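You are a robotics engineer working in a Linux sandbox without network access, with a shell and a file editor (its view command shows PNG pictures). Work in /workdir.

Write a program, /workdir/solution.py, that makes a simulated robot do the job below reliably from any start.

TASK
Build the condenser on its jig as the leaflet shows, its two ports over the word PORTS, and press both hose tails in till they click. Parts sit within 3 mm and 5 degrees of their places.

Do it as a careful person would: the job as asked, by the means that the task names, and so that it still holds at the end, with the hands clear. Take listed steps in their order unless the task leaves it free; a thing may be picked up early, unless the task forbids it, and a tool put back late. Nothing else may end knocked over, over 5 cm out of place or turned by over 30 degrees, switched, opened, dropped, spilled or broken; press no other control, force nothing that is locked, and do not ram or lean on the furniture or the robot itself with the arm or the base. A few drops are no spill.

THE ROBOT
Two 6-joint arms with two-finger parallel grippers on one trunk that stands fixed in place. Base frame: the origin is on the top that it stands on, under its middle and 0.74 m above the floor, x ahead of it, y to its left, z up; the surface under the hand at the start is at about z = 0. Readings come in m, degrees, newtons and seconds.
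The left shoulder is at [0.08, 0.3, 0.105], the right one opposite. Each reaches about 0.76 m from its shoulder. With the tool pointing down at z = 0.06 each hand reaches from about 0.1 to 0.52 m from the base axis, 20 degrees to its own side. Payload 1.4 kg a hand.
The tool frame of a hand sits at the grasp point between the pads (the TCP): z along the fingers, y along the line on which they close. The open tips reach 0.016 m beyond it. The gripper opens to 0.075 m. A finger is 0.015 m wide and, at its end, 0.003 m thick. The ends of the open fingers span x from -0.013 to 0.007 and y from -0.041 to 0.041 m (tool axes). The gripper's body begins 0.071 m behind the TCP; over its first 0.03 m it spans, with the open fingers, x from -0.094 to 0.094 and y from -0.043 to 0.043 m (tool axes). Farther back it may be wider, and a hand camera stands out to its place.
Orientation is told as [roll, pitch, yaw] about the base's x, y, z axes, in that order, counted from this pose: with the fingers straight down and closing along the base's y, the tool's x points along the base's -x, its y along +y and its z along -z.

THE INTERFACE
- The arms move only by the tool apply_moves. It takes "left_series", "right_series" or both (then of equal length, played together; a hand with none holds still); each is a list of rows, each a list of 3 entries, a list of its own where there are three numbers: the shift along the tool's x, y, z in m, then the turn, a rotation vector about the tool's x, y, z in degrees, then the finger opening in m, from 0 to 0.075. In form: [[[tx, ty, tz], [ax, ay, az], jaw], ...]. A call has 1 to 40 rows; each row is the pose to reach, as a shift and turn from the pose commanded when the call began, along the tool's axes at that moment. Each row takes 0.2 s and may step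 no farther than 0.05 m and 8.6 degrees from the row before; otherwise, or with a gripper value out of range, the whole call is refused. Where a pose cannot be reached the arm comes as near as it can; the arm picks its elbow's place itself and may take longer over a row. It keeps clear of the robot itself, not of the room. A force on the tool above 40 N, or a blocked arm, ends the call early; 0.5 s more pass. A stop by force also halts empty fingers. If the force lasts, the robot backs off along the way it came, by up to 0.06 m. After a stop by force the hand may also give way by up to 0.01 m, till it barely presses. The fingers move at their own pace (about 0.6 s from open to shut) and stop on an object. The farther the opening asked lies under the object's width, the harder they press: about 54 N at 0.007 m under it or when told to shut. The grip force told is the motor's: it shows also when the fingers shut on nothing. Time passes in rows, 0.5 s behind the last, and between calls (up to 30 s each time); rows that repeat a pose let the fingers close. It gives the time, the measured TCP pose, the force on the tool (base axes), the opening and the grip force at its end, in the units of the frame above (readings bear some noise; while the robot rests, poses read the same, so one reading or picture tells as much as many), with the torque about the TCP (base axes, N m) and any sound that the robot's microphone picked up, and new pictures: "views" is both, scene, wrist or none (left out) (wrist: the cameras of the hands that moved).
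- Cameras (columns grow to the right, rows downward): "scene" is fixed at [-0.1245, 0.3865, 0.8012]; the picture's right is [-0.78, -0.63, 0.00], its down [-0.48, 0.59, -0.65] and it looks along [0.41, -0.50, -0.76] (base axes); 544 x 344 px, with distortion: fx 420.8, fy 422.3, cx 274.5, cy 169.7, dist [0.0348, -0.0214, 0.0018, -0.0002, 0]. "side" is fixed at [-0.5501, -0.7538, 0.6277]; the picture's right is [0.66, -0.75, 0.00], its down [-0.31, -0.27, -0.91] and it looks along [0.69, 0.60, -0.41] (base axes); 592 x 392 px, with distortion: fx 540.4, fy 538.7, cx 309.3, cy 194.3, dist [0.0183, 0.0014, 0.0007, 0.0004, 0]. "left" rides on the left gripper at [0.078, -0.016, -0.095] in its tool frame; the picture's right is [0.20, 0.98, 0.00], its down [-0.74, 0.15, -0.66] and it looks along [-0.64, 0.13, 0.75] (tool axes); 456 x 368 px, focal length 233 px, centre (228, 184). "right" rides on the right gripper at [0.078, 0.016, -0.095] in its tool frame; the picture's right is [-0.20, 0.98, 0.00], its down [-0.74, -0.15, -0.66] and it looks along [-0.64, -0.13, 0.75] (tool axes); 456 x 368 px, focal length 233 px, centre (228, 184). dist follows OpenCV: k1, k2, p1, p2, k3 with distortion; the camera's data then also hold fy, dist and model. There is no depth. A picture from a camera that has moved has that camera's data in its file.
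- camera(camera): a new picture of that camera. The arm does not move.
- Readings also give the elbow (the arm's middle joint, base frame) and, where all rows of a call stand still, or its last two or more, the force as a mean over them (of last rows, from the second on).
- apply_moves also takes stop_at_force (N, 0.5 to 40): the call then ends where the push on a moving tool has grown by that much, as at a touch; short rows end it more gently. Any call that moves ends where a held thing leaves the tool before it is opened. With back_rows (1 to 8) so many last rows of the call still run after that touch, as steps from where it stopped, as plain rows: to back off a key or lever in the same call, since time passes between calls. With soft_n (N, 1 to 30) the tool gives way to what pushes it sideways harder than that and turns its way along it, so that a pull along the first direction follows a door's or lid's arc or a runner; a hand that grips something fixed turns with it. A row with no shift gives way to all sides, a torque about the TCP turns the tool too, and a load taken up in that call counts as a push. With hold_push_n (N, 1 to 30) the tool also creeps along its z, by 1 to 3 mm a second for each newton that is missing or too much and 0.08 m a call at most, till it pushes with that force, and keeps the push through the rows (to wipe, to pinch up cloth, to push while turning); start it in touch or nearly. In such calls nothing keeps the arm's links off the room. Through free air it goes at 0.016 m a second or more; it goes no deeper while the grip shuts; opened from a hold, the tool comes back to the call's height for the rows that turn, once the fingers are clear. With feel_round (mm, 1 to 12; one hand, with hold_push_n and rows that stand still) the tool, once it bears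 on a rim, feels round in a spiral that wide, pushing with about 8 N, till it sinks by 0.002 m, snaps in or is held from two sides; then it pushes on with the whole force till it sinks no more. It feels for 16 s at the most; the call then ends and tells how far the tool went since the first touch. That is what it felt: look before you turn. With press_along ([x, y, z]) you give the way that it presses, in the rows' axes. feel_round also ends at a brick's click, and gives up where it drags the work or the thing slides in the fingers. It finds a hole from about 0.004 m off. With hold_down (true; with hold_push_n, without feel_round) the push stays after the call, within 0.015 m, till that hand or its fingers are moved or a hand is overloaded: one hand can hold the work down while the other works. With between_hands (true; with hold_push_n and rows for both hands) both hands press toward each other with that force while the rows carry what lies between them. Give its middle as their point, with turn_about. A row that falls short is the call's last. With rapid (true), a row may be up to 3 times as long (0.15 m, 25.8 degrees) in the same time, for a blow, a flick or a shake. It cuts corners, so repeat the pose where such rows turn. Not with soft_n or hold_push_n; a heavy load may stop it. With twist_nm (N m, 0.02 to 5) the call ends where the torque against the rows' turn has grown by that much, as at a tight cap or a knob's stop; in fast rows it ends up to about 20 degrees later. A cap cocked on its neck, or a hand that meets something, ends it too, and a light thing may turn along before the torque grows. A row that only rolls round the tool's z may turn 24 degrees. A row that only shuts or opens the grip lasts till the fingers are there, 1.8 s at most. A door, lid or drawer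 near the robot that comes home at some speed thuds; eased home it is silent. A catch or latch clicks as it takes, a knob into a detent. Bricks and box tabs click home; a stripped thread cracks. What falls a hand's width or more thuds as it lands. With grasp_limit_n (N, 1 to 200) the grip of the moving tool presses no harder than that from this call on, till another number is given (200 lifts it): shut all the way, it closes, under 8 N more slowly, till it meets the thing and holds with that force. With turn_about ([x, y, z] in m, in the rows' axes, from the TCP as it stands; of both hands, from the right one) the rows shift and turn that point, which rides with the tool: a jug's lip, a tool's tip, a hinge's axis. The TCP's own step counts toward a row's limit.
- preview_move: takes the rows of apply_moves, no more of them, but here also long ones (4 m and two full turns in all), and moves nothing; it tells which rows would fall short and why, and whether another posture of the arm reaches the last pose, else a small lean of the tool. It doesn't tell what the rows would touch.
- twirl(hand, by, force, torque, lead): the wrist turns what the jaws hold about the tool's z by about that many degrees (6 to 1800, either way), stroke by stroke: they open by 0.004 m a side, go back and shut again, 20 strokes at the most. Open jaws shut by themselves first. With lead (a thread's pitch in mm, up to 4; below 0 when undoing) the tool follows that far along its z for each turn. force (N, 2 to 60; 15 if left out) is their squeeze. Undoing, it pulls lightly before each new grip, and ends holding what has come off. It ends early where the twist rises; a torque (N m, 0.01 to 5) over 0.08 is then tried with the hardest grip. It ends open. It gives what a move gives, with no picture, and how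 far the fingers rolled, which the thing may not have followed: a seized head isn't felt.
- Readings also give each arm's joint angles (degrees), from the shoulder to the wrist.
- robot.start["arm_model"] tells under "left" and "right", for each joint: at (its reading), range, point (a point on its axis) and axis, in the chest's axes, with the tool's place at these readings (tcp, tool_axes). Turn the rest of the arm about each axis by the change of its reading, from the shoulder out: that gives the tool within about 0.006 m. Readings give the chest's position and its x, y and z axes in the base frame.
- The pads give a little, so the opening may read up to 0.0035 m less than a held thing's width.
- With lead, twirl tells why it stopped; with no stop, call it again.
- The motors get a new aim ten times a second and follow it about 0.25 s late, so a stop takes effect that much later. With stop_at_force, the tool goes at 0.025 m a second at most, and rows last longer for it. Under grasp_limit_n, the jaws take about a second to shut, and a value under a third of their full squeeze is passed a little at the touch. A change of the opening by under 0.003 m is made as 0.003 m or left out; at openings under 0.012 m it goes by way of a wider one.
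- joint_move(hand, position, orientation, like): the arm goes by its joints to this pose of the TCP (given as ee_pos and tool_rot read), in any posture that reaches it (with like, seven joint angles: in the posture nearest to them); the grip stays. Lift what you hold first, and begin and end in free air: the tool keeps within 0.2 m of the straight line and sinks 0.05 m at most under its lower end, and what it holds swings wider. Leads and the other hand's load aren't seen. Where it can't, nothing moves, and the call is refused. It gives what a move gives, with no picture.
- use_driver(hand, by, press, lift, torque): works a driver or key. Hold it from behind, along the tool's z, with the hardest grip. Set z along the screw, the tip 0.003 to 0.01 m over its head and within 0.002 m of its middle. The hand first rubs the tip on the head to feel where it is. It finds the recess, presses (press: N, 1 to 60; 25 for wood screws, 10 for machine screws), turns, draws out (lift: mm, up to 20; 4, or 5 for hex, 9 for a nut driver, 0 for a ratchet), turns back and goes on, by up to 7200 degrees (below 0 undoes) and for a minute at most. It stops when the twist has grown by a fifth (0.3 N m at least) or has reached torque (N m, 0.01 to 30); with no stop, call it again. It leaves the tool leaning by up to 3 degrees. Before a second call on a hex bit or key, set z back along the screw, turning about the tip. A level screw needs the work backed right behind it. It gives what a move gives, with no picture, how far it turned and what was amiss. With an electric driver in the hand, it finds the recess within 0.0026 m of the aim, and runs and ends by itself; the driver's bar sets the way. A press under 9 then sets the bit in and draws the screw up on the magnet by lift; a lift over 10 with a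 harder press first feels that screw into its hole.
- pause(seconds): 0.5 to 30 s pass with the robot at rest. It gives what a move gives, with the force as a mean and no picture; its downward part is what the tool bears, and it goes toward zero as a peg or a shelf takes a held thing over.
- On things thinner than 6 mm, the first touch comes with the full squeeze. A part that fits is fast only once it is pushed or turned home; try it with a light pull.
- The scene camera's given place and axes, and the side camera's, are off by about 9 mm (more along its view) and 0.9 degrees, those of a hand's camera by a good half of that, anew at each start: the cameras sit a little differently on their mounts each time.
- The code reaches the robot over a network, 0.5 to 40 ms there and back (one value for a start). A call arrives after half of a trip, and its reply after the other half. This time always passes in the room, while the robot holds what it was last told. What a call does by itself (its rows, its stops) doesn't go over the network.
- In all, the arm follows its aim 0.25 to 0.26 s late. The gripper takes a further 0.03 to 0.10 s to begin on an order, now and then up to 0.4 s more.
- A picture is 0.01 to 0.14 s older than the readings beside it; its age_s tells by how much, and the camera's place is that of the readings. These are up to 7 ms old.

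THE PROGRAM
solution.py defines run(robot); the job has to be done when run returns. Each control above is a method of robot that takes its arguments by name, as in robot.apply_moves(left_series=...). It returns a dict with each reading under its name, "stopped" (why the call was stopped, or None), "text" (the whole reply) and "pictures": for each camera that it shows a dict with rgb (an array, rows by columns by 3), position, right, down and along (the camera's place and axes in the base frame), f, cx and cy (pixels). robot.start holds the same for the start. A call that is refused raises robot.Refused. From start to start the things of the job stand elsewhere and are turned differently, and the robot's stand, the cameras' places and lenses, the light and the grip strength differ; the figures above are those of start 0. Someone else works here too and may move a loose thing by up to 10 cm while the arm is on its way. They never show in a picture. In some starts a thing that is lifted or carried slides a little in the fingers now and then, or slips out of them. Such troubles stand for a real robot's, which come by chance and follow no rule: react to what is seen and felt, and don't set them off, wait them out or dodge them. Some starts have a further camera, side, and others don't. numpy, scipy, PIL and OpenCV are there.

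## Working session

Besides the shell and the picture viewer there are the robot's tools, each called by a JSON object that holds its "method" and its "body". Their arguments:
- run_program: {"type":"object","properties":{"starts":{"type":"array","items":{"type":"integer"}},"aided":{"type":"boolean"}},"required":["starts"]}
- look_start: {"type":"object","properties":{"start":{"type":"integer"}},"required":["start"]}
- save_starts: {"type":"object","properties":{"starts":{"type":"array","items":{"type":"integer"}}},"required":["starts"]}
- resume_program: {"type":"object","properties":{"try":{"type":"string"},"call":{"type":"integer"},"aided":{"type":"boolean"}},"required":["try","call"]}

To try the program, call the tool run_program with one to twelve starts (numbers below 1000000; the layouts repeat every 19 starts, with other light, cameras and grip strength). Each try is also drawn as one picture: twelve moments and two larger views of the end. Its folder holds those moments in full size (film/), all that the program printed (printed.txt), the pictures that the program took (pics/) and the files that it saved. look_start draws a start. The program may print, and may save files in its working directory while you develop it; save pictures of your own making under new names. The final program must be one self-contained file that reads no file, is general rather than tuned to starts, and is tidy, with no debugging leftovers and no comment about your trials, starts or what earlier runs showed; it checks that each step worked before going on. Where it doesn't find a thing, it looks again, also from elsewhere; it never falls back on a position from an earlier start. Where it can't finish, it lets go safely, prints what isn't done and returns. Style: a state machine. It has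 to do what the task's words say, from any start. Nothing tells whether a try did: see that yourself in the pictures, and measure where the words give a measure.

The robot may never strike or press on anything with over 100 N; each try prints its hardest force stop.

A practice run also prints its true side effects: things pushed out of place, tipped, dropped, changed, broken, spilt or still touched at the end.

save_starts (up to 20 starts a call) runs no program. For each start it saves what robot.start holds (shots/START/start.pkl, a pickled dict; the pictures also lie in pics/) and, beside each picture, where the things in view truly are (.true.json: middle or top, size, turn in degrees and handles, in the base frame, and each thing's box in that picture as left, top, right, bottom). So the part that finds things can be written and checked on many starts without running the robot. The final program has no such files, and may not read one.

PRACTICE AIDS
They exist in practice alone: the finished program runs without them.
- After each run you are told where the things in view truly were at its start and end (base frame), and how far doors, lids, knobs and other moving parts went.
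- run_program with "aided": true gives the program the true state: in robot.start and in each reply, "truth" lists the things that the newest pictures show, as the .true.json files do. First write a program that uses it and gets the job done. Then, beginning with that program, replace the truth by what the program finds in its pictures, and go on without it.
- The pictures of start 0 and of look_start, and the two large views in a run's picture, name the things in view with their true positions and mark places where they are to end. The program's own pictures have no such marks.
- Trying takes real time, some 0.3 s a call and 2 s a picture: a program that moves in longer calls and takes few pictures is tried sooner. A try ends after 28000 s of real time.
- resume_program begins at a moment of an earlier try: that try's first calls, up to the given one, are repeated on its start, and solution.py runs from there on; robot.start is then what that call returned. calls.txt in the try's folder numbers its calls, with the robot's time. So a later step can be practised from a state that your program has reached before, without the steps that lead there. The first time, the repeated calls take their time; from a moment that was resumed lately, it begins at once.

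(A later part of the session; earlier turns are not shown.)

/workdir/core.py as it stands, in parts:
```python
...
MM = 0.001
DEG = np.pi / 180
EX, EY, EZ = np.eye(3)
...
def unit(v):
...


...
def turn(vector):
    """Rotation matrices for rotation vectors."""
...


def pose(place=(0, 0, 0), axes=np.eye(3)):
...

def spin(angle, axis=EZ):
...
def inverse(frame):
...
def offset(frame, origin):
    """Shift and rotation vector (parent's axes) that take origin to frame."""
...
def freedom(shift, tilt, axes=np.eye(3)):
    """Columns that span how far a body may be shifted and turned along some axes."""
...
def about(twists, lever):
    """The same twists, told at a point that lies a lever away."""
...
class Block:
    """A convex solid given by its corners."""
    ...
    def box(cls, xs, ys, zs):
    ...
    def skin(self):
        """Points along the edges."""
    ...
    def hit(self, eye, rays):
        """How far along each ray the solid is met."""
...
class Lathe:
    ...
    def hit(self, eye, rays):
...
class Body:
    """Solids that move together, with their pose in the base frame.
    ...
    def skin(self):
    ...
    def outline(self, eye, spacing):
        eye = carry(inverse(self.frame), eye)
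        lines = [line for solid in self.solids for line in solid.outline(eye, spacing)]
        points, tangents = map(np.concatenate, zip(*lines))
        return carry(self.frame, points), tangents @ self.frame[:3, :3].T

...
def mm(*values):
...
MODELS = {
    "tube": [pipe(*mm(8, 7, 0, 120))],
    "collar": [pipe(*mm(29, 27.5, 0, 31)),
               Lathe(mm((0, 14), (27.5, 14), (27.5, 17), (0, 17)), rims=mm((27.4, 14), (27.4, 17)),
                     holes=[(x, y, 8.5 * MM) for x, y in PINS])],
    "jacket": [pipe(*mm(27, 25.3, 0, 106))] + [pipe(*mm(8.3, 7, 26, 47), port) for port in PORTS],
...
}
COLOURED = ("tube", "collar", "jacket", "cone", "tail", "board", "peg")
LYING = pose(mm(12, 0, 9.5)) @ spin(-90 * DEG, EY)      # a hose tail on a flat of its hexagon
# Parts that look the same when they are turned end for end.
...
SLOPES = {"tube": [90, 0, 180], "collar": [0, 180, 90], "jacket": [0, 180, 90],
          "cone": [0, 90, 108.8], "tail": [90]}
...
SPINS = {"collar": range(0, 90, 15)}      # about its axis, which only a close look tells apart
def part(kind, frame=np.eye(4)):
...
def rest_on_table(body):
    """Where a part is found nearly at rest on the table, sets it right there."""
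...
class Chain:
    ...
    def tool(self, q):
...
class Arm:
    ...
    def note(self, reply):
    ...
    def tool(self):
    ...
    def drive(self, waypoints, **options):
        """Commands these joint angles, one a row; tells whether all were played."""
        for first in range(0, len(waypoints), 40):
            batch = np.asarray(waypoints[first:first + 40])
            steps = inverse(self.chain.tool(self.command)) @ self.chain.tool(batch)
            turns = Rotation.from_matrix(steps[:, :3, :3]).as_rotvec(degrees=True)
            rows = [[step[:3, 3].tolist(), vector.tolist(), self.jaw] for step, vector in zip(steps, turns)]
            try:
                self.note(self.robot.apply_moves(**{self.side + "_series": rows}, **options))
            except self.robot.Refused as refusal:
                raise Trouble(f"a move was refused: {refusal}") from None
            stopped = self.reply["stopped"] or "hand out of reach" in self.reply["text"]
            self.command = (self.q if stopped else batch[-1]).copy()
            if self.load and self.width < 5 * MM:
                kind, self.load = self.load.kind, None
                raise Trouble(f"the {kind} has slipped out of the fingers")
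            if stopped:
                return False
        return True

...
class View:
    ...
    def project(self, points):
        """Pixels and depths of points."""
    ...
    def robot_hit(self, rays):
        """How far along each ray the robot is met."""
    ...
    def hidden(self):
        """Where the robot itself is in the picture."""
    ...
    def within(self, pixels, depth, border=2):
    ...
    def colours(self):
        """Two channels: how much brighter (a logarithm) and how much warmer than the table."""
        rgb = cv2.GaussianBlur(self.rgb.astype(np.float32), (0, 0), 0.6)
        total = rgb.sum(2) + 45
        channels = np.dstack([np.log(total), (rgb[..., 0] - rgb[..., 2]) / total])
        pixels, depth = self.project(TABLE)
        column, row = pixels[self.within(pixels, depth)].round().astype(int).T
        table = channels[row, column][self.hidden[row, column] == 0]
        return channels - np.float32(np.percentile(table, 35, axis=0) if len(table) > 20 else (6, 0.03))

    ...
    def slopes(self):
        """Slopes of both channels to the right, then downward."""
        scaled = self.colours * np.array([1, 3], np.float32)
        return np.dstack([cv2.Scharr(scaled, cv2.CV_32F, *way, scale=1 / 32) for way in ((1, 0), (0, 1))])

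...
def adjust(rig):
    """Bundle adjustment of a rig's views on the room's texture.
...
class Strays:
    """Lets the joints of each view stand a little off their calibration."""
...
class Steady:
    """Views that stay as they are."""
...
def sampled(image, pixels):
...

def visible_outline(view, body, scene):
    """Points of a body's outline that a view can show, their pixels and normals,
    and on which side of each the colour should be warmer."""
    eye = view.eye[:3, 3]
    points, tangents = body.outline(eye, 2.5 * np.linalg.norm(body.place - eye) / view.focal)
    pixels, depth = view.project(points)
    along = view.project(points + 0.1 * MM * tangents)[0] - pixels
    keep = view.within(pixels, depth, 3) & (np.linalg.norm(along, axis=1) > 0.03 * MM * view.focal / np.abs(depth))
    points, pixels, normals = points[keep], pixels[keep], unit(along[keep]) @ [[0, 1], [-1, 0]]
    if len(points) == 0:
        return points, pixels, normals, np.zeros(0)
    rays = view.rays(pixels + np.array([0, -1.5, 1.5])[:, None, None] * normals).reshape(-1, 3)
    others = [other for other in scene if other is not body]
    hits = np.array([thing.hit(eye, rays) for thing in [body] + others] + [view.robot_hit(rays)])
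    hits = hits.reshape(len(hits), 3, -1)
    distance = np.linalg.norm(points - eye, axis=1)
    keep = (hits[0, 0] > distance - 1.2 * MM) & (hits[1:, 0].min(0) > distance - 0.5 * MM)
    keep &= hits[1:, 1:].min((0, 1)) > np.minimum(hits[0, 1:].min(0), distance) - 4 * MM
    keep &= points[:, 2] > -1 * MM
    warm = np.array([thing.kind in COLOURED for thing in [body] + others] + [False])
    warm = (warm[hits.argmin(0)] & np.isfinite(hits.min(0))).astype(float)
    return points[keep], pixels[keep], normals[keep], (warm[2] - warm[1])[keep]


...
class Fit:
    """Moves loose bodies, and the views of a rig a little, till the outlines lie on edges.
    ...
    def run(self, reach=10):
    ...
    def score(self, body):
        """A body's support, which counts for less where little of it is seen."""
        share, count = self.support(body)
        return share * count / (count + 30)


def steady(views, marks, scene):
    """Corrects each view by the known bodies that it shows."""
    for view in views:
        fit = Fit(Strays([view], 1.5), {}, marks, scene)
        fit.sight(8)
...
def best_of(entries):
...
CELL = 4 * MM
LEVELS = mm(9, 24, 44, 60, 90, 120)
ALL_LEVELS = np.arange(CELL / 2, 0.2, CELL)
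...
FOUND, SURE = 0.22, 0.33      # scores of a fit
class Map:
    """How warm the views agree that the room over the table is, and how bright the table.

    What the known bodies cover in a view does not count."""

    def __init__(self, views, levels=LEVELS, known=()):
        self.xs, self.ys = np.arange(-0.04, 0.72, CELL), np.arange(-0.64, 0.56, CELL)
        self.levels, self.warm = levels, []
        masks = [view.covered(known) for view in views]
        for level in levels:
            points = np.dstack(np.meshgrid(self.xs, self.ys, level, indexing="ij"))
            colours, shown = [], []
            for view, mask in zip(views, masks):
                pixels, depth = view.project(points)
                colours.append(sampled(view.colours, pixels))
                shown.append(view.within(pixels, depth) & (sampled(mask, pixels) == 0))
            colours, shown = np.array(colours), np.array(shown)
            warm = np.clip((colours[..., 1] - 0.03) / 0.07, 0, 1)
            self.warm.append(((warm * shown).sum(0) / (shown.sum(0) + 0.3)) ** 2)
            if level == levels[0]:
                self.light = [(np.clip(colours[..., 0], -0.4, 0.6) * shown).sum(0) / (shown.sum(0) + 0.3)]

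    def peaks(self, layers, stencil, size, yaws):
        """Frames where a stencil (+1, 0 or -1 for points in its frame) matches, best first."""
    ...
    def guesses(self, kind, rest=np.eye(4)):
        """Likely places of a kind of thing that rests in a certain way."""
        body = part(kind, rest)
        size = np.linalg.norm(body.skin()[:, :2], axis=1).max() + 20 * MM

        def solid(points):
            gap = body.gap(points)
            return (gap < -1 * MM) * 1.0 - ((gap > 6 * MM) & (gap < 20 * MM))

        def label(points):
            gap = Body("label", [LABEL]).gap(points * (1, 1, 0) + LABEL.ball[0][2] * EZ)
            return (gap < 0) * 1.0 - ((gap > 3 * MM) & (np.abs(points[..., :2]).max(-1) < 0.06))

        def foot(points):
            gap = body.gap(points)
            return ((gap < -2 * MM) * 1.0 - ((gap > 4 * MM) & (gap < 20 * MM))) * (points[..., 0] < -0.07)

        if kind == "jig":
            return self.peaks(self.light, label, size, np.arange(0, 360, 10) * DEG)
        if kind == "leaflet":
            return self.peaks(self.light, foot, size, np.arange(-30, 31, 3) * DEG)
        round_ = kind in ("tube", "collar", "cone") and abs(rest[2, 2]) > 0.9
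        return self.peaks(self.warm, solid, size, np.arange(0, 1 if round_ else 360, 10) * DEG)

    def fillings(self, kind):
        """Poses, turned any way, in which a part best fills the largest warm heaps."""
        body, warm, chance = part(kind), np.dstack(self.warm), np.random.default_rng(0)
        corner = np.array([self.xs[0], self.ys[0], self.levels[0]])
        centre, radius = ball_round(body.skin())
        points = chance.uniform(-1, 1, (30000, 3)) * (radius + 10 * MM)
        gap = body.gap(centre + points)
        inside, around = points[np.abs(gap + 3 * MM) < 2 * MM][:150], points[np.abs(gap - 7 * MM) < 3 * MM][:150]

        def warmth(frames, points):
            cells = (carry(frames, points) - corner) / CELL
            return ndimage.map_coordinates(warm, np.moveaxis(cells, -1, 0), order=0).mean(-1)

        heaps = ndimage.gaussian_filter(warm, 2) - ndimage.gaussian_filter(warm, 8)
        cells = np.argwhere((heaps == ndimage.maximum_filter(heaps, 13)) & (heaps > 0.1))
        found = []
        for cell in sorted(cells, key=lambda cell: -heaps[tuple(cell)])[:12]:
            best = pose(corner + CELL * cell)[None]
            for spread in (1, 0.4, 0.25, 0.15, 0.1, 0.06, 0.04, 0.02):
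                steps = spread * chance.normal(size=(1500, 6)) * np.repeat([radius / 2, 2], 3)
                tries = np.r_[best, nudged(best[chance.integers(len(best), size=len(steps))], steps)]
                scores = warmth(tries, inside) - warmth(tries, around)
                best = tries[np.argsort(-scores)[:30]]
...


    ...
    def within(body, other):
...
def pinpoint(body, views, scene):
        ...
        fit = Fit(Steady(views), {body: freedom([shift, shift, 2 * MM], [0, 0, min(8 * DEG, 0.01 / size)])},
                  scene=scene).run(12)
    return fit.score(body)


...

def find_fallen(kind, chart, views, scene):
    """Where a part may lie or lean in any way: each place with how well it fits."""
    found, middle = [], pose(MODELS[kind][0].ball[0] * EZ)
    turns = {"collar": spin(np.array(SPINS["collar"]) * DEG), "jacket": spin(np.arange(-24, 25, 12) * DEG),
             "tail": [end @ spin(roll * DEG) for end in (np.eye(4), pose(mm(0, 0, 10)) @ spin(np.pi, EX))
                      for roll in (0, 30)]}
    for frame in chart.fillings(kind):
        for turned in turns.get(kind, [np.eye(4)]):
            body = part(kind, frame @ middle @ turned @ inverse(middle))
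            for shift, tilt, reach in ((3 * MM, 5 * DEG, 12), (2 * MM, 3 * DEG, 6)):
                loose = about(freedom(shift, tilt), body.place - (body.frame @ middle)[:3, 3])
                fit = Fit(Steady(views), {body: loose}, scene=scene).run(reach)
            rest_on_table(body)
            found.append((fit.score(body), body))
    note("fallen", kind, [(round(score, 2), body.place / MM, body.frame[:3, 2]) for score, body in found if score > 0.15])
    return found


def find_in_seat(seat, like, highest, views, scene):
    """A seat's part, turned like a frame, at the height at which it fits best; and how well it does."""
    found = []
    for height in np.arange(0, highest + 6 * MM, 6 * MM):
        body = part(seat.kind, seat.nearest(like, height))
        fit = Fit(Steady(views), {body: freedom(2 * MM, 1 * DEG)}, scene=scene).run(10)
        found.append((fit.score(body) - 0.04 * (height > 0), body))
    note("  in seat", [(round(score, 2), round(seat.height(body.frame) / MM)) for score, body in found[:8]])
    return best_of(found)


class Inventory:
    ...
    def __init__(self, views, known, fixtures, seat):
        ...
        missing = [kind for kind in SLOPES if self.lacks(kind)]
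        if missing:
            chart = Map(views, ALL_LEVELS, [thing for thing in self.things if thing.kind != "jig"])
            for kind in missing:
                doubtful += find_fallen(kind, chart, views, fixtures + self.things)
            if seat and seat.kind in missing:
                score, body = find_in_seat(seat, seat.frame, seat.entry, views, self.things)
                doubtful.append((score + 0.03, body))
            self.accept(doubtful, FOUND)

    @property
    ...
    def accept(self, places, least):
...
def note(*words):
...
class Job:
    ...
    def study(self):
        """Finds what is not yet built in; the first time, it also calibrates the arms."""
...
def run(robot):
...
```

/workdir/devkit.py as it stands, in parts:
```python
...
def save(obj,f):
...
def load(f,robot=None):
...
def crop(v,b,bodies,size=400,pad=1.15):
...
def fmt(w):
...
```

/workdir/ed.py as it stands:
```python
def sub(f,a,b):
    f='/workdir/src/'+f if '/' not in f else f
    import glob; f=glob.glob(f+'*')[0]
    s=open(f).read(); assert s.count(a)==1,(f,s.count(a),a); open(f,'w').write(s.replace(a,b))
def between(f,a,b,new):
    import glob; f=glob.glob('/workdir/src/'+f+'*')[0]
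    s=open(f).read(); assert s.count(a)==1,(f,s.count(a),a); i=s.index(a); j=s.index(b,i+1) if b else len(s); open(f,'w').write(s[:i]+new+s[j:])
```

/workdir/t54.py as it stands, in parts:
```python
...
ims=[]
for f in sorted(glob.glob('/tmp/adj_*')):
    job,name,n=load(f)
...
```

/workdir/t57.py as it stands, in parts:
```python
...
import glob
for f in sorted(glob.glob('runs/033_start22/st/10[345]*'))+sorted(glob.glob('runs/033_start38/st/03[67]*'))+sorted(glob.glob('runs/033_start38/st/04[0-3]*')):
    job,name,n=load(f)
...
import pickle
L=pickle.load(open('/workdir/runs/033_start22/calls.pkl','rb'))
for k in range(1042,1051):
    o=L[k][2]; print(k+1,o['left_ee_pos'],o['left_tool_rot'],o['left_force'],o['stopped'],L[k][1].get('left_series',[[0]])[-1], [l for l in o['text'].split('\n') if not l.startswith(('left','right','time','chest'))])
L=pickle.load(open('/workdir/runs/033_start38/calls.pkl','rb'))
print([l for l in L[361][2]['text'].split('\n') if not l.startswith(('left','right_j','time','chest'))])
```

```bash
cd /workdir && cat > t58.py <<'E'
from devkit import *
import pickle,glob
def rd(o,s): return pose(o[s+'_ee_pos'],Rotation.from_euler('xyz',o[s+'_tool_rot'],degrees=True).as_matrix()@np.diag([-1.,1,-1]))
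for f in sys.argv[1:]:
    L=pickle.load(open(f+'/calls.pkl','rb'))
    job=load(sorted(glob.glob(f+'/st/*'))[0])[0]
    cmd={a.side:a.chain.tool(a.command) for a in job.arms}; last={'left':0,'right':0}; out=[]
    for k,(n,kw,o) in enumerate(L):
        for s in cmd:
            if s+'_series' in kw:
                r=kw[s+'_series'][-1]; cmd[s]=cmd[s]@pose(r[0],turn(np.array(r[1])*DEG))
                if o['stopped'] or 'hand out of reach' in o['text']: cmd[s]=rd(o,s)
                d=offset(rd(o,s),cmd[s]); e=np.linalg.norm(d[:3])/MM
                if e>20 and last[s]<=20 and np.linalg.norm(o[s+'_force'])<4.5: out.append((k+1,s,fmt(d/np.repeat([MM,DEG],3)),o[s+'_ee_pos'],o[s+'_force']))
                last[s]=e
    print(f,len(out)); [print('   ',*x) for x in out[:6]]
E
python3 t58.py runs/033_start38 runs/031_start3[0-4]
```

```text
runs/033_start38 2
    561 right [-6.24 -4.05 -20.75 -4.59 2.62 0.63] [0.2401, -0.0488, 0.2305] [0.3, 0.2, -3.1]
    579 right [-6.05 -6.68 -20.68 -3.88 2.07 0.43] [0.2418, -0.0436, 0.1305] [-0.1, -0.2, -4.2]
runs/031_start30 1
    349 right [-3.21 -2.81 -20.41 -3.26 2.67 0.33] [0.3405, 0.0031, 0.2276] [0.2, -1.7, -2.7]
runs/031_start31 1
    349 right [-8.82 -2.1 -19.63 -0.74 3.76 -0.29] [0.4222, -0.2292, 0.1176] [-0.4, 0.6, -4.0]
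runs/031_start32 0
runs/031_start33 2
    344 right [-6.41 -1.76 -19.26 -0.59 3.47 -0.22] [0.4366, -0.212, 0.1179] [-0.5, 0.8, -4.0]
    493 right [-25.02 4.21 -18.1 0.32 6.62 3.88] [0.2833, -0.106, 0.1174] [-4.1, 0.0, -0.5]
runs/031_start34 1
    539 left [-4.85 2.32 -19.95 0.96 2.32 0.22] [0.5364, 0.057, 0.0645] [0.3, 0.8, -2.3]
```

```bash
cd /workdir && python3 - <<'E'
from devkit import *
import glob
for f in sorted(glob.glob('runs/033_start38/st/03[56]*')):
    job,name,n=load(f); a=job.arms[0]
    print(f,a.q/DEG,a.command/DEG,offset(a.chain.tool(a.command),a.chain.tool(a.q))/np.repeat([MM,DEG],3))
print(a.chain.limits/DEG)
import pickle
L=pickle.load(open('runs/033_start38/calls.pkl','rb'))
for k in (357,359): print(np.array([r[0]+r[1] for r in L[k][1]['right_series']])*[1000,1000,1000,1,1,1])
job,name,n=load('runs/033_start38/st/0356_reach.pkl'); print(job.way.body.place, [(t.kind,fmt(t.place/MM)) for t in job.room.things])
E
```

```text
runs/033_start38/st/0356_choose.pkl [ 6.43 -1.65 82.18 67.66 93.71  5.8 ] [ 0. -3. 83. 70. 90.  0.] [-13.14 -31.07  -1.     0.09   2.01   0.45]
runs/033_start38/st/0356_reach.pkl [ 6.43 -1.65 82.18 67.66 93.71  5.8 ] [ 0. -3. 83. 70. 90.  0.] [-13.14 -31.07  -1.     0.09   2.01   0.45]
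runs/033_start38/st/0356_study.pkl [ 6.43 -1.65 82.18 67.66 93.71  5.8 ] [ 0. -3. 83. 70. 90.  0.] [-13.14 -31.07  -1.     0.09   2.01   0.45]
runs/033_start38/st/0361_recover.pkl [63.34 53.27 52.56 86.35 59.48 64.47] [63.96 44.   68.09 81.37 57.63 63.33] [-23.2  -28.82   9.74   0.28   2.12   1.16]
runs/033_start38/st/0362_recover.pkl [63.35 55.27 48.18 87.3  60.33 64.9 ] [63.35 55.27 48.18 87.3  60.33 64.9 ] [0. 0. 0. 0. 0. 0.]
runs/033_start38/st/0362_survey.pkl [63.35 55.27 48.18 87.3  60.33 64.9 ] [63.35 55.27 48.18 87.3  60.33 64.9 ] [0. 0. 0. 0. 0. 0.]
[[-148.  173.]
 [ -88.  118.]
 [   2.  175.]
 [ -88.   88.]
 [   2.  178.]
 [-118.  118.]]
[[  2.61   0.86   3.17   0.31   0.9    0.28]
 [ 10.3    3.2   12.24   1.26   3.5    1.13]
 [ 22.59   6.42  25.91   2.89   7.47   2.54]
 [ 38.51   9.76  42.4    5.19  12.31   4.45]
 [ 56.58  12.57  59.77   8.05  17.47   6.74]
 [ 74.95  14.47  76.27  11.25  22.36   9.21]
 [ 91.66  15.44  90.49  14.4   26.54  11.59]
 [104.96  15.72 101.38  17.07  29.67  13.58]
 [113.5   15.67 108.21  18.87  31.6   14.9 ]
 [116.44  15.62 110.54  19.5   32.25  15.36]]
[[ -5.64   0.48   8.6    1.02   0.01  -1.39]
 [-16.95   0.65  26.06   3.06   0.1   -4.17]
 [-22.61   0.33  34.89   4.09   0.19  -5.57]]
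[0.11 0.1  0.  ] [('jig', '[244.98 -55.11 0]'), ('tube', '[234.44 -65.16 22]'), ('tube', '[255.03 -65.65 22]'), ('tube', '[255.52 -45.06 22]'), ('leaflet', '[559.02 -37.73 3.21]'), ('board', '[351.09 88.94 0]'), ('peg', '[366.28 18.1 16]'), ('peg', '[356.4 65.07 16]'), ('peg', '[346.53 112.05 16]'), ('peg', '[336.66 159.02 16]'), ('jacket', '[296.73 -249.13 0]'), ('cone', '[108.33 -97.61 0]'), ('collar', '[105.58 100.38 0]'), ('tail', '[171.96 -313.84 9.5]'), ('collar', '[376.67 -76.26 2.2]'), ('tail', '[165.79 -168.32 9.53]'), ('tube', '[234.92 -44.57 22]')]
```

```bash
cd /workdir && cp -r src src_033 && python3 - <<'E'
from ed import *
sub('p5','''        """Two channels: how much brighter (a logarithm) and how much warmer than the table."""
        rgb = cv2.GaussianBlur(self.rgb.astype(np.float32), (0, 0), 0.6)
        total = rgb.sum(2) + 45
        channels = np.dstack([np.log(total), (rgb[..., 0] - rgb[..., 2]) / total])
''','''        """Three channels: how much brighter (a logarithm), warmer and redder than the table."""
        red, green, blue = cv2.split(cv2.GaussianBlur(self.rgb.astype(np.float32), (0, 0), 0.6))
        total = red + green + blue + 45
        channels = np.dstack([np.log(total), (red - blue) / total, (red - 2 * green + blue) / total])
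''')
sub('p5','else (6, 0.03))','else (6, 0.03, 0))')
sub('p5','''        """Slopes of both channels to the right, then downward."""
        scaled = self.colours * np''','''        """Slopes of the first two channels to the right, then downward."""
        scaled = self.colours[..., :2] * np''')
sub('p1','''        points, tangents = map(np.concatenate, zip(*lines))
        return carry''','''        points, tangents = map(np.concatenate, zip(np.zeros((2, 0, 3)), *lines))
        return carry''')
sub('p2','''COLOURED = ("tube", "collar", "jacket", "cone", "tail", "board", "peg")
''','''COPPER = ("tube", "collar", "jacket", "cone")
COLOURED = COPPER + ("tail", "board", "peg")
''')
sub('p6','''def visible_outline(''','''def warmth(colours):
    return np.clip((colours[..., 1] - 0.03) / 0.07, 0, 1)


def copper(colours):
    return np.clip((colours[..., 2] - 0.008) / 0.012, 0, 1)


def brass(colours):
    return np.clip((-colours[..., 2] - 0.012) / 0.015, 0, 1)


def metal_of(kind):
    """What tells how surely colours are those of a kind of part."""
    return copper if kind in COPPER else brass


def tinge(body, views, scene):
    """The share of a part that has its metal's colour, of what the views should show of it."""
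    found, points = [np.ones(5)], body.skin()
    for view in views:
        eye, (pixels, depth) = view.eye[:3, 3], view.project(points)
        rays = unit(points - eye)
        front = np.min([view.robot_hit(rays)] + [other.hit(eye, rays) for other in scene if other is not body], axis=0)
        shown = view.within(pixels, depth) & (body.hit(eye, rays) < front)
        found.append(metal_of(body.kind)(sampled(view.colours, pixels[None]))[0, shown])
    return np.concatenate(found).mean()


def visible_outline(''')
E
python3 build.py; cat build.py; cat > t59.py <<'E'
from devkit import *
import glob
for d in sorted(glob.glob('runs/031_*'))+['runs/033_start22']:
    out=[];neg=[]
    for st in sorted(glob.glob(d+'/st/*_verify.pkl')):
        n=int(st.split('/')[-1][:4]); nx=min(int(f.split('/')[-1][:4]) for f in glob.glob(d+'/st/*') if int(f.split('/')[-1][:4])>n)
        fs=sorted(glob.glob(d+'/fit/%04d_*.pkl'%nx))
        if not fs: continue
        fit,a=load(fs[0]); fit.run(*a); b=fit.bodies[0]
        out.append('%s %.2f/%.2f'%(b.kind[:2],fit.score(b),tinge(b,fit.views,fit.scene)))
        job=load(st)[0]; k=job.seats.index(job.way.seat)
        if k<9 and k!=6 or k==6:
            s=job.seats[k+1]; c=part(s.kind,s.frame); f2=Fit(Steady(fit.views),{c:freedom(2*MM,1*DEG)},scene=fit.scene).run(10)
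            neg.append('%s %.2f/%.2f'%(c.kind[:2],f2.score(c),tinge(c,fit.views,fit.scene)))
    print(d[9:],' '.join(out)); print('     neg',' '.join(neg))
E
python3 t59.py
```

```text
import glob,sys
src=''.join(open(f).read() for f in sorted(glob.glob('/workdir/src/p*.py')))
open('/workdir/core.py','w').write(src.rstrip()+'\n')
start19 tu 0.54/0.95 tu 0.49/0.81 tu 0.42/0.85 tu 0.54/0.93 co 0.41/0.98 ja 0.40/0.91 ta 0.38/0.79 ta 0.36/0.53 co 0.44/0.87 co 0.38/0.80
     neg tu 0.10/0.20 tu 0.23/0.40 tu 0.27/0.71 co 0.03/0.47 ja 0.12/0.49 ta 0.09/0.16 ta 0.10/0.03 co 0.14/0.79 co 0.12/0.53
start20 tu 0.42/0.88 tu 0.57/0.83 tu 0.52/0.97 tu 0.50/0.95 co 0.44/0.99 ja 0.51/0.86 ta 0.41/0.81 ta 0.45/0.85 co 0.50/0.87 co 0.41/0.94
     neg tu 0.07/0.15 tu 0.24/0.41 tu 0.29/0.55 co 0.06/0.50 ja 0.14/0.48 ta 0.02/0.19 ta 0.11/0.03 co 0.14/0.59 co 0.11/0.49
start27 tu 0.53/0.94 tu 0.54/0.87 tu 0.43/0.91 tu 0.52/0.94 co 0.46/0.99 ja 0.40/0.88 ta 0.33/0.74 ta 0.39/0.83 co 0.43/0.89 co 0.40/0.93
     neg tu 0.09/0.25 tu 0.24/0.43 tu 0.35/0.70 co 0.02/0.45 ja 0.11/0.51 ta 0.10/0.38 ta 0.09/0.03 co 0.19/0.76 co 0.11/0.32
start29 tu 0.58/0.91 tu 0.58/0.90 tu 0.59/0.98 tu 0.53/0.92 co 0.50/0.98 ja 0.52/0.86 ta 0.44/0.83 ta 0.41/0.72 co 0.41/0.95 co 0.39/0.96
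     neg tu 0.10/0.36 tu 0.28/0.43 tu 0.21/0.44 co 0.07/0.50 ja 0.09/0.45 ta 0.09/0.08 ta 0.09/0.03 co 0.12/0.58 co 0.09/0.35
start30 tu 0.59/0.93 tu 0.43/0.87 tu 0.50/0.79 tu 0.59/0.94 co 0.51/0.98 ja 0.49/0.83 ta 0.40/0.79 ta 0.39/0.82 co 0.56/0.81 co 0.47/0.90
     neg tu 0.11/0.09 tu 0.29/0.27 tu 0.16/0.25 co 0.09/0.43 ja 0.13/0.62 ta 0.11/0.28 ta 0.10/0.03 co 0.12/0.73 co 0.12/0.49
start31 tu 0.60/0.91 tu 0.53/0.82 tu 0.52/0.90 tu 0.63/0.91 co 0.48/0.97 ja 0.56/0.84 ta 0.37/0.82 ta 0.33/0.89 co 0.53/0.87 co 0.34/0.85
     neg tu 0.15/0.19 tu 0.20/0.37 tu 0.21/0.51 co 0.02/0.21 ja 0.07/0.46 ta 0.12/0.08 ta 0.08/0.03 co 0.17/0.81 co 0.09/0.44
start32 tu 0.39/0.86 tu 0.46/0.93 tu 0.50/0.89 tu 0.50/0.98 co 0.48/0.97 ja 0.52/0.91 ta 0.35/0.56 ta 0.34/0.68 co 0.35/0.83 co 0.38/0.86
     neg tu 0.04/0.12 tu 0.05/0.32 tu 0.26/0.55 co 0.11/0.38 ja 0.08/0.52 ta 0.14/0.38 ta 0.08/0.03 co 0.10/0.65 co 0.13/0.24
start33 tu 0.56/0.96 tu 0.57/0.80 tu 0.52/0.89 tu 0.64/0.91 co 0.49/0.88 ja 0.56/0.85 ta 0.41/0.70 ta 0.34/0.74 co 0.44/0.92 co 0.36/0.92
     neg tu 0.14/0.43 tu 0.23/0.38 tu 0.29/0.63 co 0.02/0.42 ja 0.14/0.64 ta 0.09/0.11 ta 0.10/0.03 co 0.10/0.55 co 0.15/0.59
start34 tu 0.46/0.78 tu 0.58/0.78 tu 0.54/0.85 tu 0.41/0.88 co 0.48/0.92 ja 0.44/0.84 ta 0.39/0.77 ta 0.40/0.81 co 0.41/0.86 co 0.40/0.82
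     neg tu 0.06/0.14 tu 0.23/0.47 tu 0.30/0.51 co 0.06/0.48 ja 0.09/0.46 ta 0.13/0.10 ta 0.10/0.03 co 0.09/0.69 co 0.12/0.32
start35 tu 0.54/0.90 tu 0.56/0.89 tu 0.55/0.68 tu 0.50/0.96 co 0.52/0.76 ja 0.49/0.72 ta 0.41/0.72 ta 0.38/0.56 co 0.41/0.66 co 0.38/0.66
     neg tu 0.12/0.09 tu 0.07/0.22 tu 0.42/0.78 co 0.08/0.47 ja 0.18/0.48 ta 0.09/0.07 ta 0.10/0.03 co 0.16/0.70 co 0.09/0.13
start36 tu 0.58/0.94 tu 0.63/0.79 tu 0.53/0.82 co 0.49/0.97 ja 0.47/0.74 ta 0.38/0.70 ta 0.36/0.60 co 0.47/0.87 co 0.39/0.71
     neg tu 0.07/0.14 tu 0.20/0.27 co 0.09/0.41 ja 0.11/0.55 ta 0.10/0.24 ta 0.11/0.03 co 0.08/0.61 co 0.13/0.44
start37 tu 0.57/0.93 tu 0.57/0.96 tu 0.59/0.87 tu 0.56/0.98 co 0.48/0.81 ja 0.44/0.87 ta 0.42/0.61 ta 0.43/0.69 co 0.59/0.90 co 0.46/0.91
     neg tu 0.13/0.16 tu 0.04/0.29 tu 0.26/0.27 co 0.06/0.28 ja 0.13/0.50 ta 0.15/0.21 ta 0.13/0.03 co 0.17/0.69 co 0.11/0.55
start22 tu 0.49/0.85 tu 0.53/0.86 tu 0.54/0.84 tu 0.21/0.79 tu 0.38/0.81 ja 0.45/0.85 ta 0.36/0.69 ta 0.37/0.76 co 0.38/0.94 co 0.43/0.91
     neg tu 0.03/0.19 tu 0.29/0.37 tu 0.29/0.69 co 0.08/0.53 co 0.07/0.57 ta 0.05/0.06 ta 0.10/0.03 co 0.09/0.67 co 0.05/0.31
```

```bash
cd /workdir && python3 - <<'E'
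from ed import *
between('p6','def tinge(','def visible_outline(','''def tinge(body, views, scene):
    """The share of a part that has its metal's colour, where the views would else show another."""
    found, points, metal = [np.full(4, 0.7)], body.skin(), metal_of(body.kind)
    others = [other for other in scene if other is not body]
    alike = np.array([False] + [other.kind in SLOPES and metal_of(other.kind) is metal for other in others])
    for view in views:
        eye, (pixels, depth) = view.eye[:3, 3], view.project(points)
        rays = unit(points - eye)
        hits = np.array([view.robot_hit(rays)] + [other.hit(eye, rays) for other in others])
        shown = view.within(pixels, depth) & (body.hit(eye, rays) < hits.min(0)) & ~alike[hits.argmin(0)]
        found.append(metal(sampled(view.colours, pixels[None]))[0, shown])
    return np.concatenate(found).mean()


''')
E
python3 build.py; grep -n "def visible_outline" core.py; python3 t59.py | sed 's/ 0\./ ./g; s/\/0\./\/./g'
```

```text
1165:def visible_outline(view, body, scene):
start19 tu .54/.94 tu .49/.76 tu .42/.81 tu .54/.88 co .41/.96 ja .40/.82 ta .38/.78 ta .36/.53 co .44/.85 co .38/.72
     neg tu .10/.17 tu .23/.14 tu .27/.20 co .03/.15 ja .12/.07 ta .09/.05 ta .10/.02 co .14/.35 co .12/.07
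start20 tu .42/.86 tu .57/.80 tu .52/.95 tu .50/.92 co .44/.98 ja .51/.77 ta .41/.80 ta .45/.84 co .50/.83 co .41/.91
     neg tu .07/.11 tu .24/.12 tu .29/.11 co .06/.20 ja .14/.11 ta .02/.11 ta .11/.02 co .14/.09 co .11/.19
start27 tu .53/.93 tu .54/.84 tu .43/.89 tu .52/.90 co .46/.98 ja .40/.79 ta .33/.72 ta .39/.81 co .43/.75 co .40/.90
     neg tu .09/.21 tu .24/.15 tu .35/.21 co .02/.21 ja .11/.10 ta .10/.07 ta .09/.02 co .19/.33 co .11/.10
start29 tu .58/.90 tu .58/.88 tu .59/.97 tu .53/.87 co .50/.96 ja .52/.76 ta .44/.82 ta .41/.71 co .41/.86 co .39/.94
     neg tu .10/.26 tu .28/.10 tu .21/.11 co .07/.15 ja .09/.08 ta .09/.05 ta .09/.02 co .12/.11 co .09/.08
start30 tu .59/.91 tu .43/.82 tu .50/.79 tu .59/.87 co .51/.95 ja .49/.70 ta .40/.78 ta .39/.81 co .56/.73 co .47/.86
     neg tu .11/.05 tu .29/.08 tu .16/.20 co .09/.06 ja .13/.13 ta .11/.16 ta .10/.02 co .12/.36 co .12/.11
start31 tu .60/.89 tu .53/.81 tu .52/.88 tu .63/.87 co .48/.95 ja .56/.73 ta .37/.82 ta .33/.88 co .53/.73 co .34/.82
     neg tu .15/.16 tu .20/.06 tu .21/.24 co .02/.08 ja .07/.11 ta .12/.04 ta .08/.02 co .17/.45 co .09/.06
start32 tu .39/.84 tu .46/.91 tu .50/.87 tu .50/.92 co .48/.94 ja .52/.82 ta .35/.55 ta .34/.67 co .35/.71 co .38/.81
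     neg tu .04/.08 tu .05/.28 tu .26/.19 co .11/.09 ja .08/.09 ta .14/.09 ta .08/.02 co .10/.23 co .13/.07
start33 tu .56/.94 tu .57/.78 tu .52/.87 tu .64/.85 co .49/.83 ja .56/.72 ta .41/.69 ta .34/.74 co .44/.82 co .36/.88
     neg tu .14/.22 tu .23/.08 tu .29/.14 co .02/.12 ja .14/.16 ta .09/.08 ta .10/.02 co .10/.08 co .15/.05
start34 tu .46/.78 tu .58/.76 tu .54/.82 tu .41/.85 co .48/.88 ja .44/.76 ta .39/.76 ta .40/.80 co .41/.72 co .40/.76
     neg tu .06/.11 tu .23/.11 tu .30/.14 co .06/.07 ja .09/.17 ta .13/.07 ta .10/.02 co .09/.31 co .12/.07
start35 tu .54/.89 tu .56/.87 tu .55/.65 tu .50/.90 co .52/.66 ja .49/.60 ta .41/.71 ta .38/.55 co .41/.53 co .38/.55
     neg tu .12/.05 tu .07/.16 tu .42/.42 co .08/.11 ja .18/.14 ta .09/.04 ta .10/.01 co .16/.32 co .09/.04
start36 tu .58/.93 tu .63/.77 tu .53/.78 co .49/.95 ja .47/.62 ta .38/.70 ta .36/.59 co .47/.88 co .39/.61
     neg tu .07/.08 tu .20/.07 co .09/.08 ja .11/.06 ta .10/.14 ta .11/.02 co .08/.09 co .13/.13
start37 tu .57/.91 tu .57/.95 tu .59/.85 tu .56/.96 co .48/.75 ja .44/.79 ta .42/.60 ta .43/.67 co .59/.83 co .46/.86
     neg tu .13/.10 tu .04/.25 tu .26/.14 co .06/.10 ja .13/.13 ta .15/.06 ta .13/.01 co .17/.17 co .11/.14
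start22 tu .49/.83 tu .53/.83 tu .54/.80 tu .21/.67 tu .38/.67 ja .45/.75 ta .36/.68 ta .37/.75 co .38/.88 co .43/.86
     neg tu .03/.13 tu .29/.11 tu .29/.21 co .08/.31 co .07/.15 ta .05/.04 ta .10/.02 co .09/.26 co .05/.07
```

```bash
cd /workdir && python3 - <<'E'
from ed import *
sub('p6','''        return share * count / (count + 30)
''','''        return share * count / (count + 30)

    def rating(self, body):
        """A body's score; that of a part counts for less where its colour is missing."""
        tinged = tinge(body, self.views, self.scene) if body.kind in SLOPES else 1
        return self.score(body) * min(tinged / 0.55, 1) ** 3
''')
sub('p7','''    """How warm the views agree that the room over the table is, and how bright the table.

    What the known bodies cover in a view does not count."""

    def __init__(self, views, levels=LEVELS, known=()):
        self.xs, self.ys = np.arange(-0.04, 0.72, CELL), np.arange(-0.64, 0.56, CELL)
        self.levels, self.warm = levels, []
''','''    """How well the views agree that the room over the table has a tint, and how bright the table is.

    What the known bodies cover in a view does not count."""

    def __init__(self, views, tint=warmth, levels=LEVELS, known=()):
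        self.xs, self.ys = np.arange(-0.04, 0.72, CELL), np.arange(-0.64, 0.56, CELL)
        self.levels, self.tinted = levels, []
''')
sub('p7','''            warm = np.clip((colours[..., 1] - 0.03) / 0.07, 0, 1)
            self.warm.append(((warm * shown).sum(0) / (shown.sum(0) + 0.3)) ** 2)
''','''            self.tinted.append(((tint(colours) * shown).sum(0) / (shown.sum(0) + 0.3)) ** 2)
''')
sub('p7','return self.peaks(self.warm, solid','return self.peaks(self.tinted, solid')
sub('p7','''fills the largest warm heaps."""
        body, warm, chance = part(kind), np.dstack(self.warm), np.random.default_rng(0)''','''fills the largest tinted heaps."""
        body, tinted, chance = part(kind), np.dstack(self.tinted), np.random.default_rng(0)''')
sub('p7','''        def warmth(frames, points):''','''        def filled(frames, points):''')
sub('p7','ndimage.map_coordinates(warm,','ndimage.map_coordinates(tinted,')
sub('p7','ndimage.gaussian_filter(warm, 2) - ndimage.gaussian_filter(warm, 8)','ndimage.gaussian_filter(tinted, 2) - ndimage.gaussian_filter(tinted, 8)')
sub('p7','warmth(tries, inside) - warmth(tries, around)','filled(tries, inside) - filled(tries, around)')
sub('p7','''                  scene=scene).run(12)
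    return fit.score(body)''','''                  scene=scene).run(12)
    return fit.rating(body)''')
between('p7','def find_fallen(','def find_in_seat(','''def find_fallen(kind, chart, views, scene):
    """Where a part may lie or lean in any way: each place with how well it fits."""
    middle = pose(MODELS[kind][0].ball[0] * EZ)
    turns = {"collar": spin(np.array(SPINS["collar"]) * DEG), "jacket": spin(np.arange(0, 360, 15) * DEG),
             "tail": [end @ spin(roll * DEG) for end in (np.eye(4), pose(mm(0, 0, 10)) @ spin(np.pi, EX))
                      for roll in (0, 30)]}

    def fitted(frame, shift, tilt, reach):
        body = part(kind, frame)
        loose = about(freedom(shift, tilt), body.place - (frame @ middle)[:3, 3])
        return Fit(Steady(views), {body: loose}, scene=scene).run(reach).rating(body), body

    found = []
    for frame in chart.fillings(kind):
        frame = fitted(frame, 3 * MM, 5 * DEG, 12)[1].frame
        _, body = best_of(fitted(frame @ middle @ turned @ inverse(middle), 2 * MM, 4 * DEG, 8)
                          for turned in turns.get(kind, [np.eye(4)]))
        found.append(fitted(body.frame, 2 * MM, 3 * DEG, 6))
        rest_on_table(found[-1][1])
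    note("fallen", kind, [(round(score, 2), body.place / MM, body.frame[:3, 2], body.frame[2, 0]) for score, body in found])
    return found


''')
sub('p7','found.append((fit.score(body) - 0.04 * (height > 0), body))','found.append((fit.rating(body) - 0.04 * (height > 0), body))')
sub('p7','''        if missing:
            chart = Map(views, ALL_LEVELS, [thing for thing in self.things if thing.kind != "jig"])
            for kind in missing:
                doubtful += find_fallen(kind, chart, views, fixtures + self.things)
            if seat and seat.kind in missing:
                score, body = find_in_seat(seat, seat.frame, seat.entry, views, self.things)
                doubtful.append((score + 0.03, body))
            self.accept(doubtful, FOUND)
''','''        for metal in {metal_of(kind) for kind in missing}:
            alike = [thing for thing in self.things if thing.kind in COLOURED and metal_of(thing.kind) is metal]
            chart = Map(views, metal, ALL_LEVELS, alike)
            for kind in missing:
                if metal_of(kind) is metal:
                    doubtful += find_fallen(kind, chart, views, fixtures + self.things)
        if seat and seat.kind in missing:
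            score, body = find_in_seat(seat, seat.frame, seat.entry, views, self.things)
            doubtful.append((score + 0.03, body))
        self.accept(doubtful, FOUND)
''')
E
python3 build.py; cat > t60.py <<'E'
# offline re-study of stored study states
from devkit import *
import glob,os
def adjusted(f):
    c='/tmp/adj_'+f.replace('/','_')
    if not os.path.exists(c):
        job,name,n=load('runs/'+f); adjust(Strays(job.views,0.5)); save((job,name,n),c)
    return load(c)[0]
core.adjust=lambda rig:None
for f in sys.argv[1:]:
    f=f.replace('runs/','')
    core.note=lambda *w:None
    core.adjust=adjust
    job=adjusted(f); core.adjust=lambda rig:None
    core.note=lambda *w: w[0] in('fallen','found','  in seat') and print('  ',*[fmt(x) for x in w][:6])
    print(f,'seated',len(job.seated),flush=True); t=time.time()
    try: job.study()
    except Trouble as e: print('  TROUBLE',e)
    print('   %.0fs'%(time.time()-t),flush=True)
E
export OMP_NUM_THREADS=1 OPENBLAS_NUM_THREADS=1; (python3 t60.py 033_start24/st/0259_study.pkl 033_start38/st/0145_study.pkl 033_start49/st/0286_study.pkl 033_start21/st/0560_study.pkl > /tmp/o1 2>&1 &  python3 t60.py 033_start50/st/0287_study.pkl 033_start53/st/0184_study.pkl 033_start38/st/0356_study.pkl 033_start21/st/0692_study.pkl > /tmp/o2 2>&1; wait); cat /tmp/o1 /tmp/o2 | cut -c1-300
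```

```text
033_start24/st/0259_study.pkl seated 2
   fallen tube ((0.46 [463.31 74.08 31.52] [-0.92 -0.33 -0.2] 0.79) (0.47 [352.56 34.25 7.54] [0.92 0.33 0.2] -0.86) (0 [-5.79 -47.7 105.13] [-0.27 -0.91 -0.33] -0.61))
     in seat ((0.14 2) (0.04 3) (0.01 10) (-0.04 20) (-0.02 26) (-0.01 32) (-0.02 35) (-0.03 41))
   found ((board 0.68) (tube 0.56) (jacket 0.58) (cone 0.62) (collar 0.51) (collar 0.49) (tail 0.51) (tail 0.45) (tube 0.5))
   40s
033_start38/st/0145_study.pkl seated 0
   fallen tube ((0.23 [407.93 -67.86 14.92] [-0.57 0.82 0] 0.77) (0.14 [371.52 48.34 6.81] [-0.32 -0.82 0.47] 0.85) (0.12 [392.83 -141.74 20.65] [0.09 0.99 -0.11] 0.37))
   fallen collar ((0.32 [378.7 -75.94 31] [0 0 -1] 0) (0.14 [377.19 -51.6 28.72] [-0.96 -0.27 0.09] -0.41) (0.01 [-25 -83.93 59.45] [0.96 -0.26 0.01] 0.81))
     in seat ((0 3) (-0.04 5) (-0.04 14) (-0.04 15) (-0.04 25) (-0.04 26) (-0.04 35) (-0.04 44))
   found ((board 0.63) (tube 0.53) (tube 0.48) (tube 0.46) (jacket 0.52) (cone 0.56) (collar 0.43) (tail 0.45) (tail 0.41) (collar 0.34))
   47s
033_start49/st/0286_study.pkl seated 3
   fallen tube ((0.24 [103.42 552.6 34.2] [-0.97 -0.07 -0.22] -0.82) (0 [-13.22 -1.64 154.92] [-0.18 0.95 -0.27] -0.56) (0.23 [-9.67 550.32 7.71] [0.97 -0.04 0.26] 0.73))
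     in seat ((0.01 -2) (-0.04 7) (-0.03 8) (-0.04 17) (-0.04 22) (-0.04 31) (-0.04 37) (-0.04 41))
   found ((board 0.68) (jacket 0.56) (cone 0.62) (collar 0.48) (collar 0.49) (tail 0.49) (tail 0.46) (tube 0.36))
   35s
033_start21/st/0560_study.pkl seated 5
   fallen tail ((0.24 [238.41 -227.1 9.53] [-1 -0.03 0] 1))
   fallen jacket ((0.51 [237.61 -133.29 27.04] [0.82 -0.57 0] -0.41) (0.51 [237.62 -133.29 27.04] [0.82 -0.57 0] -0.41) (0.5 [237.62 -133.27 27.04] [0.82 -0.57 0] -0.41))
     in seat ((0.02 0) (-0.02 6) (-0.03 14) (-0.03 17) (-0.03 22) (-0.03 29) (-0.04 37) (-0.04 42))
   found ((board 0.62) (cone 0.6) (collar 0.43) (tail 0.42) (jacket 0.21) (tail 0.39))
   80s
033_start50/st/0287_study.pkl seated 2
   fallen tube ((0.56 [483.63 93.5 3.91] [0.51 -0.1 0.86] 0.49) (0.56 [483.64 93.51 3.98] [0.51 -0.1 0.86] 0.45) (0.02 [-45.29 20.41 190.58] [0.46 -0.89 -0.02] -0.4))
     in seat ((0.1 2) (0.02 6) (-0.03 11) (-0.03 17) (-0.03 26) (-0.02 32) (-0.03 34) (-0.03 42))
   found ((board 0.6) (tube 0.58) (jacket 0.56) (cone 0.66) (collar 0.49) (collar 0.48) (tail 0.44) (tail 0.42) (tube 0.66))
   35s
033_start53/st/0184_study.pkl seated 1
   fallen tube ((0.43 [328.42 2.39 23.92] [0.85 0.53 0] 0.93) (0.43 [328.51 2.4 23.93] [0.85 0.53 0] 0.92) (0.01 [12.88 -34.29 104.66] [-0.39 0.91 -0.14] 0.74))
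     in seat ((0.01 -6) (-0.04 6) (-0.04 13) (-0.04 17) (-0.04 24) (-0.04 29) (-0.04 36) (-0.04 42))
   found ((board 0.61) (tube 0.55) (tube 0.53) (jacket 0.54) (cone 0.63) (collar 0.46) (collar 0.47) (tail 0.47) (tail 0.39) (tube 0.46))
   34s
033_start38/st/0356_study.pkl seated 3
   fallen tail ((0.29 [165.9 -168.11 9.53] [-0.9 -0.44 0] 0.5) (0.01 [81.16 -143.52 114.95] [-0.55 0.21 0.81] 0.07) (0 [95.01 61.9 134.36] [-0.22 0.87 0.45] 0.78))
   fallen tube ((0.09 [24.71 -517.44 177.89] [-0.01 -1 -0.08] -0.97) (0.1 [24.77 -614.63 170.54] [0.01 1 0.08] -0.9) (0.12 [24.04 -642.96 168.75] [0.02 1 0.08] 0.2))
   fallen collar ((0.31 [378.39 -76.24 31] [0 0 -1] 0) (0 [-38.8 -51.08 147.3] [0.98 -0.05 0.21] -0.53) (0.01 [237.77 -131.76 94.02] [0.52 0.03 0.86] 0.5))
     in seat ((0.03 2) (-0.03 6) (-0.03 10) (-0.02 21) (-0.04 27) (-0.04 28) (-0.03 39) (-0.04 41))
   found ((board 0.59) (jacket 0.49) (cone 0.46) (collar 0.43) (tail 0.4) (collar 0.35) (tail 0.36))
   54s
033_start21/st/0692_study.pkl seated 5
   fallen jacket ((0.52 [315.83 -211.24 38.99] [-0.45 0.88 0.16] -0.83) (0.52 [315.81 -211.25 39.15] [-0.45 0.88 0.16] -0.83) (0.52 [315.82 -211.26 39.04] [-0.45 0.88 0.16] -0.83))
     in seat ((0.04 0) (0.04 7) (0.04 9) (0.02 17) (0 22) (-0.01 28) (-0.02 35) (-0.03 40))
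   found ((board 0.66) (cone 0.6) (collar 0.44) (tail 0.42) (tail 0.42) (jacket 0.18))
   71s
```

```bash
cd /workdir && cat > t61.py <<'E'
from devkit import *
# views of a spot in a study state: t61.py state x y z radius
ims=[]
A=sys.argv[1:]
for k in range(0,len(A),5):
    job=load('/tmp/adj_'+A[k].replace('/','_'))[0]; p=np.array(A[k+1:k+4],float)*MM; r=float(A[k+4])*MM
    b=Body('p',[Block.box(*[(-r,r)]*3)],pose(p))
    vs=[v for v in job.views if v.within(*v.project(p),30) and not v.hidden[tuple(v.project(p)[0][::-1].astype(int))]]
    vs=sorted(vs,key=lambda v:np.linalg.norm(v.eye[:3,3]-p))[:6]
    ims.append(np.hstack([crop(v,b,[],250,0.7) for v in vs]))
cv2.imwrite('v/a.png',np.vstack(ims))
E
python3 t61.py 033_start21/st/0560_study.pkl 280 -163 27 70 033_start21/st/0692_study.pkl 292 -165 40 70 033_start38/st/0145_study.pkl 385 -40 20 80 033_start38/st/0356_study.pkl 385 -40 20 80
```

```text
(no output)
```

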